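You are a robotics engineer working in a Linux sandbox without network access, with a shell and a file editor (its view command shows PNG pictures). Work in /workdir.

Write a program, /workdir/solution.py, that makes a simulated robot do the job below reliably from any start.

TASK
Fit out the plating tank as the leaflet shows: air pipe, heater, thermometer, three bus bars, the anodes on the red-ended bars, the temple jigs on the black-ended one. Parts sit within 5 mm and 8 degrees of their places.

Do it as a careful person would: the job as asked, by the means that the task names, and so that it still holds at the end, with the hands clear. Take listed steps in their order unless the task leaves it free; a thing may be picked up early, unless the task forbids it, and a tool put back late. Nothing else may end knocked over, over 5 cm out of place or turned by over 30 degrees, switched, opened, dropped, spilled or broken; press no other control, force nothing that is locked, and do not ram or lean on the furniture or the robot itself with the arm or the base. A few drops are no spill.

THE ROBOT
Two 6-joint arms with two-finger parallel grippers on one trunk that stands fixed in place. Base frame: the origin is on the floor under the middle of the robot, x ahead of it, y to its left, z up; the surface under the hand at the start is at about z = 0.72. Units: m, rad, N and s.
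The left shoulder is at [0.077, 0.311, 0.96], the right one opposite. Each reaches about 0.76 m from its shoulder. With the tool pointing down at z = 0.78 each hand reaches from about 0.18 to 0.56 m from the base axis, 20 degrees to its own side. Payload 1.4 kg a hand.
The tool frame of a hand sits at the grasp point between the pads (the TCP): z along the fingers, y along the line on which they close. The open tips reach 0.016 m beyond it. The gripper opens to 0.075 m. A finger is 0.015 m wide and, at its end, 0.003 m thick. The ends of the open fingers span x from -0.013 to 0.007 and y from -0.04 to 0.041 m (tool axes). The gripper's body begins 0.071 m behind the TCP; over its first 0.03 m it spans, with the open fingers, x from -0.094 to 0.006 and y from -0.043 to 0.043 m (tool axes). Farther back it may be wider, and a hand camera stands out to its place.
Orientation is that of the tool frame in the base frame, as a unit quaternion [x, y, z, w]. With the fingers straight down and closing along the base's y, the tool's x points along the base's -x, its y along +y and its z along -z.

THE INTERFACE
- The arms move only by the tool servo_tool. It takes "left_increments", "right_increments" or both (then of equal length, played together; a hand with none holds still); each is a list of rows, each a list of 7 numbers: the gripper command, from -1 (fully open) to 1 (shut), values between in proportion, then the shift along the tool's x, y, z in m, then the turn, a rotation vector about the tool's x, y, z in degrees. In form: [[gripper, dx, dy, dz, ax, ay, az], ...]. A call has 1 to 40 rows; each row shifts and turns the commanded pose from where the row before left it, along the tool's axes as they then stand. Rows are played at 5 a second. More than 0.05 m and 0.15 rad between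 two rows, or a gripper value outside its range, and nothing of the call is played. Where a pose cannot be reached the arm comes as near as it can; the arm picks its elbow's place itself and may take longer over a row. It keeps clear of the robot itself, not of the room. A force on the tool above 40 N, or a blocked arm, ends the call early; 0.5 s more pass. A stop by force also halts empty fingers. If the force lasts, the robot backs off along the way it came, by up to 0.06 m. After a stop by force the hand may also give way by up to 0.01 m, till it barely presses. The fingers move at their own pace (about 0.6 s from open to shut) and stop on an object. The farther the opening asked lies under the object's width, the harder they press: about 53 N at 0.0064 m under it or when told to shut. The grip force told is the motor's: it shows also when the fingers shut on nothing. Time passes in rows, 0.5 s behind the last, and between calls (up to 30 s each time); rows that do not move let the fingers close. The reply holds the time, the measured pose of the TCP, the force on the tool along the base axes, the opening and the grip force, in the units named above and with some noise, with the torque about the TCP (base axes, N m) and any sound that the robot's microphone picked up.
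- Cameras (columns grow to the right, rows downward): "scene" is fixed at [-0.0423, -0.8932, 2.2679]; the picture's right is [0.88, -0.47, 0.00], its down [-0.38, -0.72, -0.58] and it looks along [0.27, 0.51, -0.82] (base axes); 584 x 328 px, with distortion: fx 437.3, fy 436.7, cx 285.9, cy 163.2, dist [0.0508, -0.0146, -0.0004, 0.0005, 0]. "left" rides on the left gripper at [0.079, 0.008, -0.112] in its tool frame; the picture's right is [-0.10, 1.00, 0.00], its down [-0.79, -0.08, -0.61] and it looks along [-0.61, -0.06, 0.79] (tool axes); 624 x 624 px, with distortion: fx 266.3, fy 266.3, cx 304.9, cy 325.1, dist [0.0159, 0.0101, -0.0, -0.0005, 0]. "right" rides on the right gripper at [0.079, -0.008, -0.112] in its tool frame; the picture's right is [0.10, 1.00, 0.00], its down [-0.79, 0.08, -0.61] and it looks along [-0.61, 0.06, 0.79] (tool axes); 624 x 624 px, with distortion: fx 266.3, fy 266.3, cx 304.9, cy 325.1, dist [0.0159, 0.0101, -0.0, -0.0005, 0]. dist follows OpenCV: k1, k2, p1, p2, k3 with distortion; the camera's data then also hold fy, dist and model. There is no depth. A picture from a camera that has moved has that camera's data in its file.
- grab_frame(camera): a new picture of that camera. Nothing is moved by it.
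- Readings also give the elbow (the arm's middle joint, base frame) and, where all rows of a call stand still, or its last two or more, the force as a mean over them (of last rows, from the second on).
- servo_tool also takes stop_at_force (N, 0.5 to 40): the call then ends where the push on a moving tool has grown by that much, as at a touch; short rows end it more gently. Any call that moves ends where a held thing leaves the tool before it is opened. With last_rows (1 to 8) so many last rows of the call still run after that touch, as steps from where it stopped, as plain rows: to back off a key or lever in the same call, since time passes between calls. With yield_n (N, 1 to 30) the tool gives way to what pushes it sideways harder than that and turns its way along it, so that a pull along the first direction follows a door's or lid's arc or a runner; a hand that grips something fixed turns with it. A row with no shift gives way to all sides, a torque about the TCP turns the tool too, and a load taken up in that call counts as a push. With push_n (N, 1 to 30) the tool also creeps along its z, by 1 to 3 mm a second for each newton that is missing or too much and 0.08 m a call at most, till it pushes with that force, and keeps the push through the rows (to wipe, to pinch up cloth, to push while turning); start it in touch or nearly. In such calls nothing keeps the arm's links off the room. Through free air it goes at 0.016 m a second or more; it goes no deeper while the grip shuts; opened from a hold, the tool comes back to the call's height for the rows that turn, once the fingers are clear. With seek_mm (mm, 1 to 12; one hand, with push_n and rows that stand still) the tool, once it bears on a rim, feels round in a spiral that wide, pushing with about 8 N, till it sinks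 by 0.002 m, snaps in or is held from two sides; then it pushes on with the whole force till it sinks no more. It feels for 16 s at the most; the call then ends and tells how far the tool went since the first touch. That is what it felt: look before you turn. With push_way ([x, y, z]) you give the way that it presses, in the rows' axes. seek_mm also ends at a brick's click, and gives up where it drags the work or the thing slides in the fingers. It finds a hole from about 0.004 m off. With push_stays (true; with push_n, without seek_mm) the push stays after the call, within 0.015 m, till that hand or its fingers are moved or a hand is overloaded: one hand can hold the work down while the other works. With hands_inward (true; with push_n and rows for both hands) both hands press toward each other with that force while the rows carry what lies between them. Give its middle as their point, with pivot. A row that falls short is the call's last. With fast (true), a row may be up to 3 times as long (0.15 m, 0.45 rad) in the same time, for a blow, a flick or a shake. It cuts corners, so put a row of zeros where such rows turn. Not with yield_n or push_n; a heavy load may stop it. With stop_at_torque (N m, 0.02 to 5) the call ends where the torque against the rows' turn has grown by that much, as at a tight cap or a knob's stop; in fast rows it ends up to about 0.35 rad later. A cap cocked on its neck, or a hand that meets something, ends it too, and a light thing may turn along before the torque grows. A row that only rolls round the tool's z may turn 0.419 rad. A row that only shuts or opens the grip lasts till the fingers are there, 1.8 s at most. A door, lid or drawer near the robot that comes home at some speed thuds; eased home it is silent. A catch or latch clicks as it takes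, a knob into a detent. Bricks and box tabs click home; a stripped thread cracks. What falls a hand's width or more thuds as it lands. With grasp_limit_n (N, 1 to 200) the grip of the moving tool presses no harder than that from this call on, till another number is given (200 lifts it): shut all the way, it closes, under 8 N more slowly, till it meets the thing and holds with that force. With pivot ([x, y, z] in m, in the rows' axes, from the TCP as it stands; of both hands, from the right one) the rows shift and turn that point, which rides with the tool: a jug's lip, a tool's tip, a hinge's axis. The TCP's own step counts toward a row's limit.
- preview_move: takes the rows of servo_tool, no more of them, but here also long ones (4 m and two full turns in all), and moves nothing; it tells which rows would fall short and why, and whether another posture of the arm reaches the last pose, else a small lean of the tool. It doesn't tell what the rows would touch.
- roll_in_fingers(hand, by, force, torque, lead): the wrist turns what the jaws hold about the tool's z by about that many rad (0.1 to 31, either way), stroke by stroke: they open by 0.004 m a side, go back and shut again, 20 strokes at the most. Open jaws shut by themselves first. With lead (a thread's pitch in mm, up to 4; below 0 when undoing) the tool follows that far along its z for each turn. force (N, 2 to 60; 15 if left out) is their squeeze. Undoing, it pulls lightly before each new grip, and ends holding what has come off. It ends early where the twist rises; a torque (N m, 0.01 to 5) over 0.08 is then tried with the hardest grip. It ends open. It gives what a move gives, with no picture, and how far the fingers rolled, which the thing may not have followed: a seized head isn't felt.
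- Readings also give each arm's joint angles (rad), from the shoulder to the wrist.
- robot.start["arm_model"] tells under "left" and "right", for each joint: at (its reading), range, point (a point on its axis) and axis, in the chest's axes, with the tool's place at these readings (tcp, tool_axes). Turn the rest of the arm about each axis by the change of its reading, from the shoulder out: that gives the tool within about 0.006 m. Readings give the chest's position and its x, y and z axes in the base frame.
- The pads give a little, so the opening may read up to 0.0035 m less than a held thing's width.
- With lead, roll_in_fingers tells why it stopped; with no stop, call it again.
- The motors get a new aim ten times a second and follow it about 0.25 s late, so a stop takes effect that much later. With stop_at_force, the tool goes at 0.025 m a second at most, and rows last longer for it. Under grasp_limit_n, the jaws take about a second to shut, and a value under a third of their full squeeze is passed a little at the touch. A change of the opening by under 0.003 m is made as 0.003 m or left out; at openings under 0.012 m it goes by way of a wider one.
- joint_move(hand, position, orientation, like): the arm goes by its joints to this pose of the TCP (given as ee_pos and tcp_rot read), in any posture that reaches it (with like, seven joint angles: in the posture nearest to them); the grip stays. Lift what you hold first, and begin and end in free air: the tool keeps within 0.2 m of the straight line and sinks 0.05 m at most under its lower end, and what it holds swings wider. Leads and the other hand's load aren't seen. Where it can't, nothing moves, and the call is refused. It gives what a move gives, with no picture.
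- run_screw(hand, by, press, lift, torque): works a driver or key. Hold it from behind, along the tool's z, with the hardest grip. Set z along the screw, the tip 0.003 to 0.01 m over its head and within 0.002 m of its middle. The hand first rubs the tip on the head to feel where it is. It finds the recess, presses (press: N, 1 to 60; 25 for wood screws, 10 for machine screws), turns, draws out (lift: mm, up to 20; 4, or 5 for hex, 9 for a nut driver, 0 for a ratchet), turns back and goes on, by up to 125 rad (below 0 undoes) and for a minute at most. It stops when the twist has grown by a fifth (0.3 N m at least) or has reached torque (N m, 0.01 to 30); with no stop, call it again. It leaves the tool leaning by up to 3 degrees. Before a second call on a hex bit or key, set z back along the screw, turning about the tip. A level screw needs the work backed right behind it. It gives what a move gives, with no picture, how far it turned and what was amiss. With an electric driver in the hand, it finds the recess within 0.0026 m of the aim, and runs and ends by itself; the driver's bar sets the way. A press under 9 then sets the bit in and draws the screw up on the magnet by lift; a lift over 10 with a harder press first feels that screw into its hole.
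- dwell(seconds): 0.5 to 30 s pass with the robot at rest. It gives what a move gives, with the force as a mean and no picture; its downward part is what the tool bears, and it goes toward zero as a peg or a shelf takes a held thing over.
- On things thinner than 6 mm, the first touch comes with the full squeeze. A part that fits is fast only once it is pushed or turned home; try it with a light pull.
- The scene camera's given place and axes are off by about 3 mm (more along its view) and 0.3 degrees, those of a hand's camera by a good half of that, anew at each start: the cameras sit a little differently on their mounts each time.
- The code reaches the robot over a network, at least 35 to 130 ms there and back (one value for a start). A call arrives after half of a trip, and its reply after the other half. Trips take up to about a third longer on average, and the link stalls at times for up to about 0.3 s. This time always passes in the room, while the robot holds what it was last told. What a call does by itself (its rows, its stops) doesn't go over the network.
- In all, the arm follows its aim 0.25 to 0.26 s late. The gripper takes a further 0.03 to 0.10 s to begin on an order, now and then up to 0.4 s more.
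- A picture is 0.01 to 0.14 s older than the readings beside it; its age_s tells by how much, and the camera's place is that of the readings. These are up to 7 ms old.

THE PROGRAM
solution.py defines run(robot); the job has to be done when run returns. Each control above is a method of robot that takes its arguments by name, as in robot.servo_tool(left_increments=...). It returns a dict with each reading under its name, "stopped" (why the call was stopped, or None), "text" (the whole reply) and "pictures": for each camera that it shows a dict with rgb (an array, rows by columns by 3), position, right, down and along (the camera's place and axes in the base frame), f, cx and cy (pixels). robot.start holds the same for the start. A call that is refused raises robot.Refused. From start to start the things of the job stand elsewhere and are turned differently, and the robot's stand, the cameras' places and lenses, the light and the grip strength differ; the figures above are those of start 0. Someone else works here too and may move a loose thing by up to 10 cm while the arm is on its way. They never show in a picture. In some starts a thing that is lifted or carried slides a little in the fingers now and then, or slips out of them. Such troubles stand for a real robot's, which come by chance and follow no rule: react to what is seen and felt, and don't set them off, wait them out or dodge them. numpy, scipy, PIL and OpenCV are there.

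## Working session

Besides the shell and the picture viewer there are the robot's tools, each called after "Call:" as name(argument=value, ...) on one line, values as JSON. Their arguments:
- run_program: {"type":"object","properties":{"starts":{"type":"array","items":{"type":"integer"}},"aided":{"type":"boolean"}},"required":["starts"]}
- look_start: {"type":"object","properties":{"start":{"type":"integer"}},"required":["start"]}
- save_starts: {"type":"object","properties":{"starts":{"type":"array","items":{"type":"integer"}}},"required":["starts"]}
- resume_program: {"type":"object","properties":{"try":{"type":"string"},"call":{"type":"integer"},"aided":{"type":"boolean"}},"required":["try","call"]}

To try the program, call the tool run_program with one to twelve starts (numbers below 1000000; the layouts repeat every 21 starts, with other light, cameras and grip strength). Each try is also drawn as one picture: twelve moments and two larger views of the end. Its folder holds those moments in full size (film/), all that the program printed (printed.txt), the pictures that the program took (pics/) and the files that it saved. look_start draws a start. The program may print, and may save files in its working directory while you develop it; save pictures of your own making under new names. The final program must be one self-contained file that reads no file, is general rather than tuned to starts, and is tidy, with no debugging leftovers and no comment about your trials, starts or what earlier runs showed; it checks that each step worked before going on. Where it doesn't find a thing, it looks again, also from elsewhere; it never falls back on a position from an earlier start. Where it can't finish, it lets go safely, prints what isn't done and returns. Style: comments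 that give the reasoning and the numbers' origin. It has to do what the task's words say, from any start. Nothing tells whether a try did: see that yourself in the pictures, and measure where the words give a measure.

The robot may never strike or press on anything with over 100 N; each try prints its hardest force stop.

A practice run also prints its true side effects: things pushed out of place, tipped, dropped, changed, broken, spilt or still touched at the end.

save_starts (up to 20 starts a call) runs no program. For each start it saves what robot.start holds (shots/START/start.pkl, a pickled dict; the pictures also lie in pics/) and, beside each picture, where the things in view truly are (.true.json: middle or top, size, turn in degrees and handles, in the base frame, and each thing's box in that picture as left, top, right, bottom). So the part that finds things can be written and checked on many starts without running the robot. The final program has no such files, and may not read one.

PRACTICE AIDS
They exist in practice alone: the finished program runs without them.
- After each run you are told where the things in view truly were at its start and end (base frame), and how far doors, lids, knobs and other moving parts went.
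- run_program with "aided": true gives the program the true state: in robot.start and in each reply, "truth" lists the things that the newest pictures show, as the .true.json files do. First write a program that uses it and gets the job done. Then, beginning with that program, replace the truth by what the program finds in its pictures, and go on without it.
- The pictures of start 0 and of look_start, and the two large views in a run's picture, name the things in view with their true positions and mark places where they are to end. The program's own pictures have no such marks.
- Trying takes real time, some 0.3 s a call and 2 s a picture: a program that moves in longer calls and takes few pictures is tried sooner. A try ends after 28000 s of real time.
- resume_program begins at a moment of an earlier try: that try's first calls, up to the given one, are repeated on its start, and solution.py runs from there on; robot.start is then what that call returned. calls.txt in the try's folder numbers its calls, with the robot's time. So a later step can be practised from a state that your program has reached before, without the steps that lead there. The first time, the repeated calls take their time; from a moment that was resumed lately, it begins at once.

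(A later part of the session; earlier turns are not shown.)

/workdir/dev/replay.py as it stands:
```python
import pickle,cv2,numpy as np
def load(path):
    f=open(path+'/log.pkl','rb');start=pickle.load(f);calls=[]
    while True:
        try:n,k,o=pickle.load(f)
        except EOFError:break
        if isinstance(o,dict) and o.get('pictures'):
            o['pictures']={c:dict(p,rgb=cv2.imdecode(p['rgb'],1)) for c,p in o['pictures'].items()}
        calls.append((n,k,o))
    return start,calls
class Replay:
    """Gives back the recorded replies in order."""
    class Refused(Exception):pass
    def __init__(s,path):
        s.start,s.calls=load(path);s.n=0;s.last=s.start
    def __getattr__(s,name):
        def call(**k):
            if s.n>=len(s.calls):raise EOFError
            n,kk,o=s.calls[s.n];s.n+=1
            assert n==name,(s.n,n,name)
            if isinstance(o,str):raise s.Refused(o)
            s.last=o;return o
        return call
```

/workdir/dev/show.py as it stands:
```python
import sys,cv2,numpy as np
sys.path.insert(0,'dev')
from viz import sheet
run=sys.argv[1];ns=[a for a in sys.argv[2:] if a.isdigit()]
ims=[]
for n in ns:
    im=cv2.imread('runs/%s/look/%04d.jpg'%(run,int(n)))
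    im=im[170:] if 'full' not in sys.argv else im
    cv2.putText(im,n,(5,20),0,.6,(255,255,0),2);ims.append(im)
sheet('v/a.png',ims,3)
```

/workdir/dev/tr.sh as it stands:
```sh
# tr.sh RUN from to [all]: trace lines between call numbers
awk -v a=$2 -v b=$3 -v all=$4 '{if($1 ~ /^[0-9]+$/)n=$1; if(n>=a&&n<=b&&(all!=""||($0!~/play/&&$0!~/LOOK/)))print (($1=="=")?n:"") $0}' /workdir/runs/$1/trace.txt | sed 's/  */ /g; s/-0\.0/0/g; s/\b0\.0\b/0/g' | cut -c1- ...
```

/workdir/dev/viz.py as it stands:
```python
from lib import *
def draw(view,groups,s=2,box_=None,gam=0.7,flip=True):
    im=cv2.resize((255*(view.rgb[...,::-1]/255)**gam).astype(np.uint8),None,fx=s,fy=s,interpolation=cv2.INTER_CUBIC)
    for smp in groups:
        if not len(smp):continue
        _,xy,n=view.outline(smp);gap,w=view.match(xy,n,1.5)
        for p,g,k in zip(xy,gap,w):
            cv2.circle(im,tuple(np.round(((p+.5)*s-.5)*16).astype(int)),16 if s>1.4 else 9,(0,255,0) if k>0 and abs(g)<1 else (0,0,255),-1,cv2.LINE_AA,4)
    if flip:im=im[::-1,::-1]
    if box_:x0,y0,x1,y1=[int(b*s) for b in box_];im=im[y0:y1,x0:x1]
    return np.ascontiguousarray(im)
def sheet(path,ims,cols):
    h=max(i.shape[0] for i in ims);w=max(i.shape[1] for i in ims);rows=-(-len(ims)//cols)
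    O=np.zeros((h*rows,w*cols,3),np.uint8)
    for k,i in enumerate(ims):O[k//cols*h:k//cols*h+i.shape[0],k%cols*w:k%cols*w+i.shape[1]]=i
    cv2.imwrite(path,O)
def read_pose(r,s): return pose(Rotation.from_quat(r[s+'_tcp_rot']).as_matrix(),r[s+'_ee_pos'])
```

```bash
cd /workdir && bash dev/tr.sh 017_start0 300 311 all; bash dev/tr.sh 017_start0 209 226 all | cut -c1-120; cat > dev/txt.py <<'E'
import sys;sys.path.insert(0,'dev')
from replay import *
st,calls=load('runs/'+sys.argv[1])
for n in map(int,sys.argv[2:]):
    name,k,o=calls[n-1];print(n,name,{a:b for a,b in o.items() if a not in('pictures','truth','text') and not a.startswith(('left_','right_','chest'))},[ (a,b) for a,b in o.items() if 'grip' in a or 'grasp' in a],repr(o['text'][:160]))
E
python3 dev/txt.py 017_start0 306 307 308
```

```text
 300 r play1 at [388 -43 747] miss [0.7 0 -0.9] [0.2 -0.1 -0.1] trim [0.7 -0.1 0] F [5 3 -3] w 22.3 
 301 r play2 at [388 -43 747] miss [0.6 0.4 -1.0] [0.2 -0.3 0] trim [0.7 -0.1 0] F [3 1 -1] w 5.7 
 303 LOOK r bar r 0.63 tank 0.92
303 = bus bar 0.81 grip[0.2 0 -1.8][-0.4 -0.1 0] true[1.3 0.4 -0.1] tilt 0
 304 r play1 at [389 -45 748] miss [0.7 -1.8 -2.9] [-0.3 -0.3 -0.3] trim [0.5 -0.2 0.4] F [6 3 -2] w 5.7 
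 305 r play1 at [388 -45 754] miss [0.2 -2.1 -1.1] [-0.7 -0.2 -0.2] trim [0.2 0.6 1.5] F [0 0 -7] w 5.7 
 306 r play1 at [388 -44 757] miss [0.4 -0.9 -1.1] [-0.8 -0.4 -0.1] trim [0.1 1.5 1.9] F [1 -0 -6] w 5.7 
 307 r play1 at [388 -43 770] miss [0 0 0] [0 0 0] trim [-0.1 1.9 2.4] F [1 0 -0] w 0 stopped in row 1 (right hand): the held thing left the tool; the commanded pose is now the measured one 
 308 r play1 at [387 -43 771] miss [-0.9 -0.1 1.1] [0 0 0.1] trim [0.1 1.5 1.9] F [5 2 -3] w 0 
308 TROUBLE the bus bar does not come free
 309 r play1 at [388 -42 783] miss [0.3 1.8 2.4] [0.3 -0.6 0.2] trim [0.4 1.5 1.5] F [1 1 -4] w 0 
 310 r play1 at [387 -43 792] miss [-0.5 0.9 1.6] [0.3 -0.6 0.2] trim [0.3 0.8 0.6] F [0 0 -4] w 0 
 311 r play1 at [388 -43 801] miss [0.5 0.8 0.5] [0.3 -0.5 0.1] trim [0.5 0.4 -0.1] F [1 -0 -4] w 0 
 209 LOOK r anode 0.71 heate 0.74
209 = thermometer 0.63 grip[0.1 0.1 -1.7][-0.1 -0.1 0.2] true[0.7 -0.5 1.4] tilt 0
 210 r play1 at [403 233 856] miss [0.8 0.5 0.7] [0.1 0.1 0.1] trim [0.9 0.1 0.8] F [-3 -4 -2] w 25.4 
 211 r play1 at [402 233 856] miss [0.2 0.3 -1.0] [-0.1 0.1 0.2] trim [0.6 -0.2 0.5] F [-2 -2 -4] w 25.4 
 212 r play1 at [403 233 860] miss [0.9 0.3 0.2] [-0.1 0 0.2] trim [0.6 -0.2 0.9] F [3 5 -3] w 25.4 
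 213 r play1 at [402 232 860] miss [0.1 0.2 -1.2] [-0.1 0.1 0.2] trim [0.3 -0.3 0.8] F [0 1 -5] w 25.4 
 214 r play1 at [402 232 870] miss [0.2 -0.3 0.9] [0.2 -0.2 0.3] trim [0.3 -0.3 1.3] F [1 3 -5] w 25.4 
 215 r play1 at [403 231 877] miss [0.5 -0.7 -0.4] [0.1 -0.2 0.2] trim [0.2 -0.3 1.0] F [0 2 -5] w 26.9 
 216 r play1 at [403 232 885] miss [1.1 -0.3 -0.6] [0 -0.2 0.3] trim [-0.2 -0.1 1.1] F [0 -0 -4] w 25.2 
 217 r play1 at [402 231 893] miss [0.3 -0.6 -0.2] [0 -0.2 0.3] trim [-0.8 0 1.4] F [0 0 -4] w 25.2 
 218 r play1 at [402 231 901] miss [-0.2 -0.4 0.1] [0.1 -0.1 0.3] trim [-1.1 0.2 1.5] F [0 1 -4] w 25.2 
 219 r play1 at [402 231 909] miss [-0.1 -0.2 0.3] [0 -0.1 0.3] trim [-1.0 0.4 1.4] F [0 -1 -4] w 25.2 
 220 r play1 at [402 231 915] miss [0.2 -0.5 -1.6] [-0.2 -0.1 0.4] trim [-1.1 0.5 1.3] F [1 0 -4] w 25.2 
 221 r play1 at [402 231 924] miss [-0.5 0.2 -0.4] [-0.2 0 0.5] trim [-1.3 0.8 2.0] F [-0 1 -4] w 25.2 
 222 r play1 at [402 231 932] miss [-0.4 0.2 -0.5] [-0.2 0 0.5] trim [-1.0 0.9 2.1] F [0 1 -4] w 25.2 
 223 r play1 at [402 231 940] miss [-0.3 0.6 -0.9] [-0.2 0 0.5] trim [-0.8 1.0 2.4] F [0 1 -4] w 25.2 
 224 r play1 at [403 232 950] miss [0.7 1.2 2.0] [0.1 -0.2 0.4] trim [-0.6 0.9 2.7] F [-1 -0 -4] w 25.2 
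 226 LOOK r anode 0.75 heate 0.81
226 = thermometer 0.71 grip[-0.5 0.9 7.2][-1.2 -0.5 0.2] true[1.0 -0.1 1.6] tilt 1
226 TROUBLE the thermometer has slid in the fingers
306 servo_tool {'stopped': None, 'clock': 345.8, "right joints allow a turn about the tool's z of": [3.142, -1.047]} [('left_grip_width', 0.0397), ('left_grasp_force', 0.1), ('right_grip_width', 0.0057), ('right_grasp_force', 53.0)] 'clock: 345.8\nleft_ee_pos: [0.3192, 0.4142, 1.0262]\nleft_tcp_rot: [-0.012, 0.994, -0.006, 0.108]\nleft_wrist_force: [0.6, 0.3, -0.7]\nleft_torque: [-0.01, -0.03, 0'
307 servo_tool {'stopped': 'stopped in row 1 (right hand): the held thing left the tool; the commanded pose is now the measured one', 'clock': 347.4, "right joints allow a turn about the tool's z of": [3.142, -1.047], 'stopped in row 1 (right hand)': 'the held thing left the tool; the commanded pose is now the measured one'} [('left_grip_width', 0.0397), ('left_grasp_force', 0.1), ('right_grip_width', 0.0), ('right_grasp_force', 37.5)] 'clock: 347.4\nleft_ee_pos: [0.3192, 0.4143, 1.0262]\nleft_tcp_rot: [-0.012, 0.994, -0.006, 0.108]\nleft_wrist_force: [0.5, -0.4, 0.7]\nleft_torque: [0.04, 0.02, 0.0'
308 servo_tool {'stopped': None, 'clock': 348.2, "right joints allow a turn about the tool's z of": [3.142, -1.047]} [('left_grip_width', 0.0397), ('left_grasp_force', 0.1), ('right_grip_width', 0.0), ('right_grasp_force', 37.7)] 'clock: 348.2\nleft_ee_pos: [0.3192, 0.4143, 1.0262]\nleft_tcp_rot: [-0.012, 0.994, -0.006, 0.108]\nleft_wrist_force: [-0.3, -0.5, 0.0]\nleft_torque: [0.03, 0.03, 0.'
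```

```bash
cd /workdir && bash dev/tr.sh 017_start5 190 240 | cut -c1-150;  bash dev/tr.sh 017_start5 280 560 | cut -c1-170
```

```text
198 = thermometer 0.69 grip[-0.4 0.8 1.0][0.3 -0.3 -0.2] true[1.5 -0.5 1.7] tilt 0
207 = thermometer 0.63 grip[0.7 -1.3 -2.1][-0.2 1.3 -0.1] true[1.3 1.7 1.1] tilt 0
224 = thermometer 0.74 grip[1.2 -0.5 -2.3][0.5 -0.3 -0.1] true[1.4 -0.3 1.2] tilt 1
224 PUT thermometer tank u 111 v 26 lean 0
227 = thermometer 0.76 seat[0 -1.6 112.1][-0.2 -0.4 -0.1] sd[0.7 0.5 0.4] grip[1.2 -0.7 -2.2][0.4 -0.3 -0.1] true[1.2 -0.9 1.4] tilt 1
235 = thermometer 0.73 seat[-1.3 0.1 107.1][-0.1 0 0.3] sd[0.6 0.5 0.3] grip[1.2 -0.9 -2.1][0.5 -0.2 -0.1] true[0.1 -1.1 1.4] tilt 2
284 = thermometer 0.80 seat[0.1 0.3 76.2][0 0.2 -0.2] sd[0.5 0.4 0.2] grip[-1.8 1.7 -2.5][5.0 5.8 0] true[1.9 0.2 1.3] tilt 1
296 = thermometer 0.68 seat[0.7 -0.1 0.5][-0.5 0 0] sd[0.5 0.4 0.2] grip[-1.8 1.8 -2.5][5.1 5.8 0.1] true[1.6 0.8 1.1] tilt 1
304 = thermometer 0.67 seat[0 0.2 0.1][0 0 0] sd[0.4 0.4 0.2] grip[-0.9 1.9 33.2][4.5 5.8 0] true[2.1 0.3 1.5] tilt 0
307 PICK bus bar right az 180 tilt 28 lean 16
310 = bus bar 0.94 grip[0.5 -3.0 180.2][0.4 -0.4 -0.2] true[1.2 0 -0.2] tilt 0
313 = bus bar 0.77 grip[-1.3 -1.0 29.5][-0.3 0 0] true[1.3 0.1 -0.2] tilt 0
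326 = bus bar 0.79 grip[0.4 -0.5 0.7][-0.2 -0.3 0.1] true[1.2 0.2 -0.2] tilt 0
331 = bus bar 0.83 grip[0.3 0.2 0.1][-0.3 0 0] true[2.2 -0.1 0] tilt 0
339 = bus bar 0.83 grip[0.3 0.3 0.1][-0.4 -0.1 0] true[1.4 -0.6 0] tilt 1
339 PUT bus bar tank u 0 v 48 lean 16
342 = bus bar 0.78 seat[-0.8 -5.2 55.2][15.6 -0.6 0.1] sd[0.6 0.2 0.4] grip[0.4 0.1 0.2][-0.4 -0.1 0.1] true[0.4 -0.9 0] tilt 15
350 = bus bar 0.77 seat[-1.3 -0.4 42.1][16.1 -0.4 0.2] sd[0.6 0.2 0.4] grip[0.3 0.1 0.3][-0.4 -0.1 0.1] true[0.6 -0.9 0] tilt 16
359 = bus bar 0.76 seat[-2.4 -1.9 22.9][16.1 0.5 0.3] sd[0.5 0.2 0.4] grip[0.3 0 0.3][-0.3 0 0.1] true[0.9 -1.1 0.2] tilt 16
368 = bus bar 0.81 seat[1.4 -1.3 1.4][15.8 0.3 0.1] sd[0.6 0.2 0.3] grip[0.1 0 0.3][-0.3 0 0.1] true[0.7 -1.2 -0.3] tilt 16
376 = bus bar 0.77 seat[1.5 0.4 0][0.2 0 0] sd[0.4 0.2 0.3] grip[-3.8 -0.9 39.1][16.2 3.2 0.4] true[1.0 -0.8 0.1] tilt 0
381 PICK bus bar right az 180 tilt 28 lean 6
384 = bus bar 0.93 grip[-0.6 -2.0 181.4][0.9 -0.4 -0.3] true[1.3 -0.2 -0.1] tilt 0
387 = bus bar 0.81 grip[-0.9 -3.5 28.8][0 -0.2 -0.2] true[1.2 -0.2 -0.1] tilt 0
398 = bus bar 0.72 grip[0.1 -0.9 -0.3][-0.7 -0.3 -0.1] true[1.1 -0.3 -0.1] tilt 0
407 = bus bar 0.84 grip[0.3 0.1 -0.1][-0.6 0.3 0] true[1.6 -0.2 -0.4] tilt 0
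415 = bus bar 0.77 grip[0.4 0 0][-0.5 0.3 0.2] true[1.0 0.1 -1.0] tilt 0
415 PUT bus bar tank u 0 v 0 lean 6
419 = bus bar 0.75 seat[0.3 -2.2 52.5][6.2 -1.0 0] sd[0.6 0.2 0.4] grip[0.3 0 -0.1][-0.6 0.3 0.2] true[1.4 -0.1 -0.3] tilt 6
427 = bus bar 0.81 seat[-2.6 -2.1 40.0][5.8 -0.1 0.4] sd[0.5 0.2 0.3] grip[0.2 0 -0.1][-0.5 0.4 0.2] true[1.1 0.1 0.2] tilt 6
435 = bus bar 0.78 seat[-1.3 -1.1 19.6][5.9 0.2 0.2] sd[0.5 0.2 0.3] grip[0.2 0 -0.2][-0.5 0.4 0.2] true[1.1 -0.4 -0.4] tilt 6
444 = bus bar 0.83 seat[1.1 -0.2 0.6][5.8 -0.6 0.3] sd[0.8 0.2 0.5] grip[-0.4 0 -0.3][-0.2 1.2 0.1] true[0.5 0 -0.5] tilt 6
452 = bus bar 0.90 seat[0 0.5 0][0.7 0 0.1] sd[0.4 0.2 0.3] grip[-0.5 -1.2 36.1][4.8 1.7 0.4] true[0.6 -0.7 0.1] tilt 0
457 PICK bus bar right az 180 tilt 25 lean 0
460 = bus bar 0.94 grip[1.2 -2.9 182.2][0.8 -0.4 -0.4] true[1.0 -0.1 -0.2] tilt 0
463 = bus bar 0.85 grip[-1.2 -1.7 30.4][3.2 -0.5 -0.1] true[1.5 -0.8 0.3] tilt 0
476 = bus bar 0.81 grip[0.2 -0.2 -0.5][-3.8 0.4 0] true[0.9 -1.2 0.3] tilt 0
485 = bus bar 0.84 grip[1.5 0 -1.0][-1.0 -0.4 0] true[0.8 -0.5 0.1] tilt 1
494 = bus bar 0.78 grip[1.6 0 -0.9][-0.9 -0.4 0.2] true[1.0 -0.5 -0.1] tilt 2
494 PUT bus bar tank u 0 v -48 lean 0
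497 = bus bar 0.76 seat[2.1 0.8 54.1][0.1 0 0] sd[0.8 0.3 0.4] grip[1.5 0 -0.8][-0.8 -0.3 0.3] true[-0.1 1.0 -0.8] tilt 1
505 = bus bar 0.73 seat[1.9 0 43.1][-0.4 -0.5 -0.2] sd[0.7 0.2 0.4] grip[1.4 0 -0.8][-0.7 -0.3 0.3] true[-0.3 1.5 0.1] tilt 1
513 = bus bar 0.74 seat[-0.5 0.3 19.9][0.3 -0.2 0] sd[0.7 0.2 0.4] grip[1.3 0 -0.8][-0.7 -0.2 0.3] true[0.3 1.3 -0.7] tilt 1
523 = bus bar 0.82 seat[1.9 0 5.8][-0.1 -3.1 0.3] sd[0.9 0.2 0.6] grip[-0.9 0.1 -1.5][0.2 3.2 0] true[0.8 3.6 -0.6] tilt 2
523 TROUBLE the bus bar is held up on its way in
528 PUT bus bar tank u 0 v -48 lean 0
531 = bus bar 0.82 seat[1.2 -2.3 46.6][-0.8 -1.0 -0.1] sd[0.8 0.2 0.4] grip[-0.7 0.1 -1.4][0.2 3.2 0.1] true[0.1 2.6 -0.4] tilt 0
539 = bus bar 0.77 seat[-0.3 -0.5 42.8][-0.3 -0.1 -0.1] sd[0.7 0.2 0.4] grip[-0.7 0.1 -1.4][0.2 3.2 0.1] true[0.1 3.1 -0.6] tilt 1
547 = bus bar 0.83 seat[0.1 -0.3 17.9][0 0.1 -0.1] sd[0.6 0.2 0.3] grip[-0.7 0.1 -1.4][0.2 3.2 0.1] true[0 2.5 -0.7] tilt 1
557 = bus bar 0.83 seat[-0.4 0 5.6][0.3 -3.0 0] sd[0.9 0.2 0.5] grip[-1.1 0.1 -1.9][0.4 7.3 0] true[0.6 2.9 -0.4] tilt 2
557 TROUBLE the bus bar is held up on its way in
```

```bash
cd /workdir && python3 dev/show.py 017_start5 505 513 523 547 557 376 && bash dev/tr.sh 017_start5 513 523 all | cut -c1-140;  bash dev/tr.sh 017_start5 558 700 | cut -c1-170 | grep -v "seat.* [0-9][0-9]\.[0-9]\]\["
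```

```text
 513 LOOK r tank 0.66 bar r 0.82 heate 0.78 anode 0.43
513 = bus bar 0.74 seat[-0.5 0.3 19.9][0.3 -0.2 0] sd[0.7 0.2 0.4] grip[1.3 0 -0.8][-0.7 -0.2 0.3] true[0.3 1.3 -0.7] tilt 1
 514 r play1 at [503 -88 859] miss [0.5 1.0 1.6] [-0.2 -0.2 0.1] trim [-1.2 0.1 3.4] F [-1 -0 1] w 5.8 
 515 r play1 at [502 -88 856] miss [0 0.7 0.7] [-0.2 -0.1 0.1] trim [-1.5 -0.3 2.7] F [-1 -0 0] w 5.8 
 516 r play1 at [503 -88 853] miss [1.1 0.5 0.8] [-0.1 -0.3 0.1] trim [-1.5 -0.5 2.5] F [0 -0 0] w 5.8 
 517 r play1 at [503 -88 850] miss [0.5 1.1 0.4] [-0.2 -0.4 0.1] trim [-1.9 -0.7 2.2] F [2 0 2] w 5.8 
 518 r play1 at [502 -88 848] miss [0.2 0.7 0.8] [0 -0.6 0.1] trim [-2.1 -1.1 2.0] F [8 2 6] w 5.8 
 519 r play1 at [502 -88 847] miss [0 0.9 2.8] [0 -0.7 0.1] trim [-2.3 -1.4 1.7] F [6 2 8] w 5.8 
 520 r play1 at [503 -89 846] miss [0.3 0.4 4.5] [0.1 -0.5 -0.1] trim [-2.3 -1.8 0.5] F [4 2 12] w 5.8 
 521 r play1 at [503 -89 846] miss [0.2 0.6 4.5] [0.2 -0.6 0] trim [-2.3 -1.8 0.5] F [4 1 12] w 5.8 
 523 LOOK r tank 0.64 bar r 0.79 heate 0.75
523 = bus bar 0.82 seat[1.9 0 5.8][-0.1 -3.1 0.3] sd[0.9 0.2 0.6] grip[-0.9 0.1 -1.5][0.2 3.2 0] true[0.8 3.6 -0.6] tilt 2
523 TROUBLE the bus bar is held up on its way in
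562 PUT bus bar tank u 0 v -48 lean 0
591 = bus bar 0.72 seat[1.3 0.2 5.7][0.9 -2.7 0.3] sd[0.9 0.2 0.5] grip[-3.6 0.1 -2.5][0.3 11.1 0.1] true[0.7 4.3 -0.5] tilt 3
591 TROUBLE the bus bar is held up on its way in
595 PUT bus bar tank u 0 v -48 lean 0
624 = bus bar 0.78 seat[-7.3 -0.5 5.1][0.5 -1.4 0] sd[1.2 0.2 0.6] grip[4.3 0 -2.6][0 14.2 0.5] true[-0.3 -5.3 0.1] tilt 2
624 TROUBLE the bus bar is held up on its way in
629 PUT bus bar tank u 0 v -48 lean 0
658 = bus bar 0.75 seat[-2.2 0.1 0.3][0.3 0.5 0.2] sd[0.6 0.2 0.3] grip[2.9 -0.2 -2.2][0.1 14.7 0.5] true[0.5 -6.3 -0.2] tilt 0
671 PICK anode left az 90 tilt 43 lean 0
675 = anode 0.82 grip[0.1 -1.7 69.7][-0.2 -0.1 -0.1] true[0.5 0 0.3] tilt 4
678 = anode 0.81 grip[0.3 -1.1 30.2][-0.1 -0.1 -0.1] true[0.6 0 0.2] tilt 4
686 = anode 0.80 grip[-0.3 0.6 -0.9][0 -0.3 -0.1] true[0.7 0 0] tilt 4
690 = anode 0.81 grip[0.5 0 -2.5][-0.1 -0.1 0] true[0.7 -0.4 -0.8] tilt 4
```

View /workdir/v/a.png

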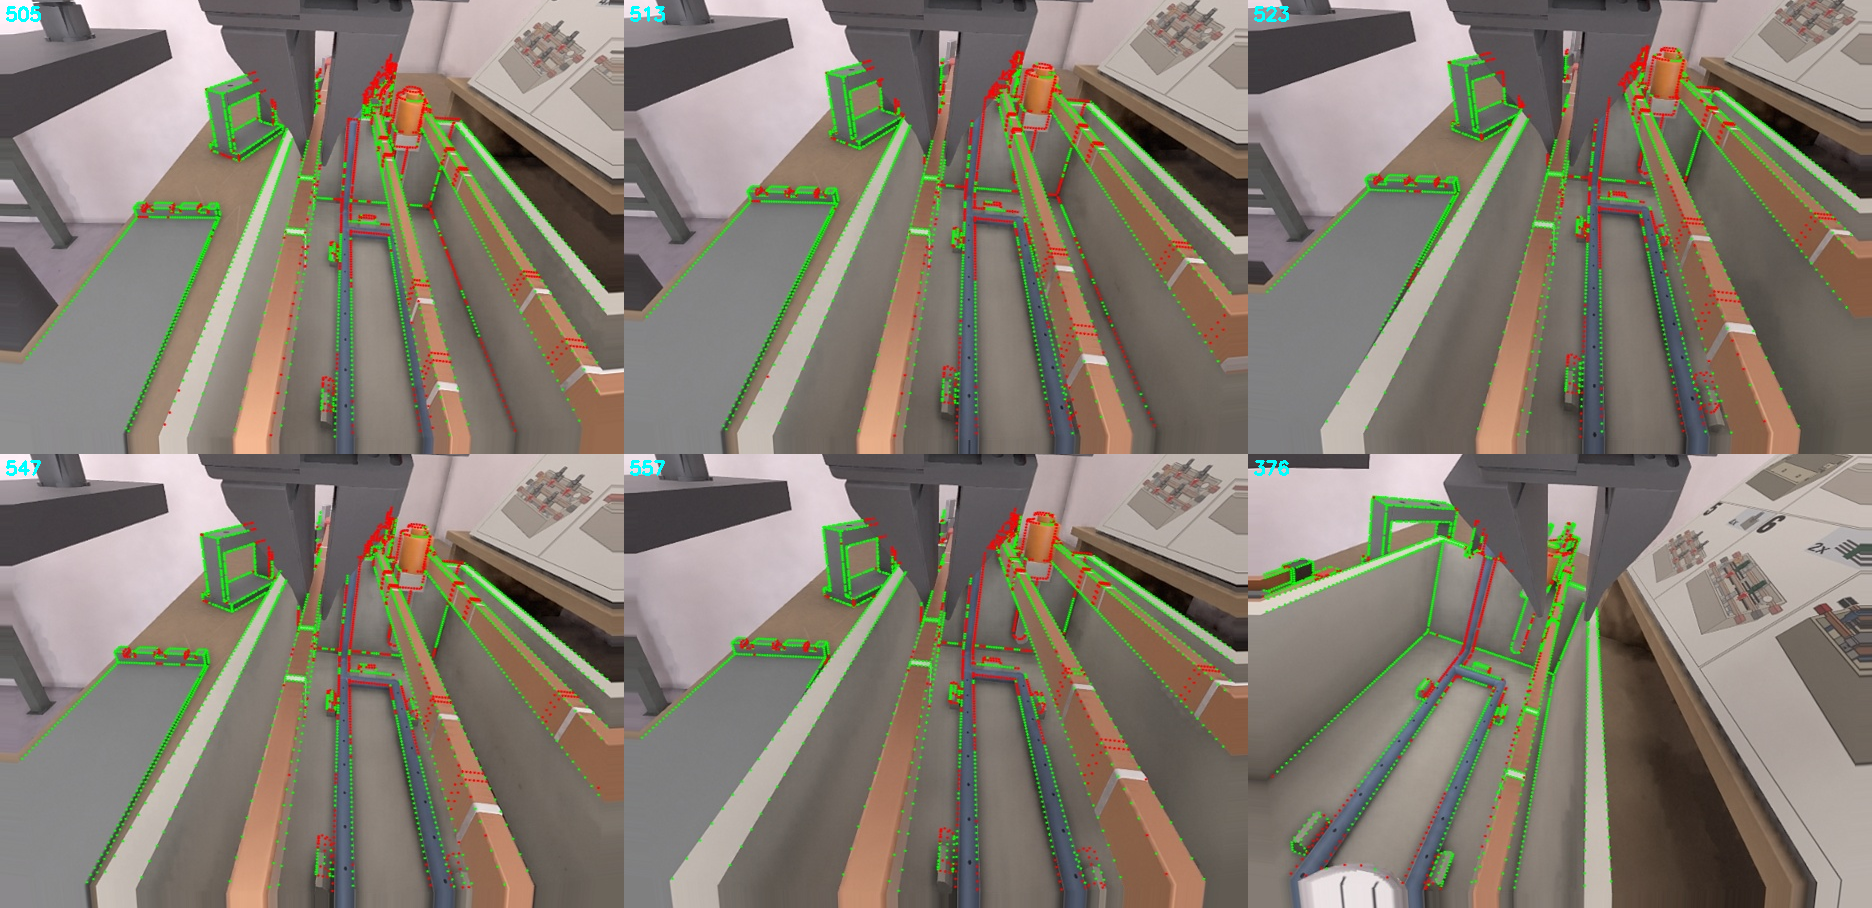

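```bash
cd /workdir && ls && wc -l src/*.py dev/*.py | tail -50
```

```text
dev
m
pics
runs
shots
solution.py
src
start0
v
    39 dev/explore1.py
    72 dev/explore2.py
    37 dev/explore3.py
    10 dev/j2.py
    18 dev/joints.py
    43 dev/kin.py
    17 dev/layouts.py
  1587 dev/lib.py
     7 dev/listing.py
    13 dev/listing2.py
    69 dev/models.py
    15 dev/rec.py
    23 dev/replay.py
    10 dev/show.py
    13 dev/t1.py
    11 dev/t10.py
    21 dev/t11.py
    23 dev/t12.py
    34 dev/t13.py
     6 dev/t14.py
     7 dev/t15.py
     6 dev/t16.py
    35 dev/t17.py
    34 dev/t18.py
    40 dev/t19.py
    15 dev/t2.py
    42 dev/t20.py
    42 dev/t21.py
    28 dev/t22.py
    25 dev/t23.py
    10 dev/t24.py
    14 dev/t3.py
    32 dev/t4.py
     7 dev/t5.py
    20 dev/t6.py
    39 dev/t7.py
    15 dev/t8.py
    33 dev/t9.py
     5 dev/txt.py
    17 dev/viz.py
    29 dev/x_id.py
    24 dev/x_id2.py
    40 dev/x_id3.py
    20 dev/x_joint.py
    45 dev/x_joint2.py
     4 dev/x_run.py
    10 dev/x_survey.py
    56 dev/x_trace.py
    15 dev/zoom.py
  4420 total
```

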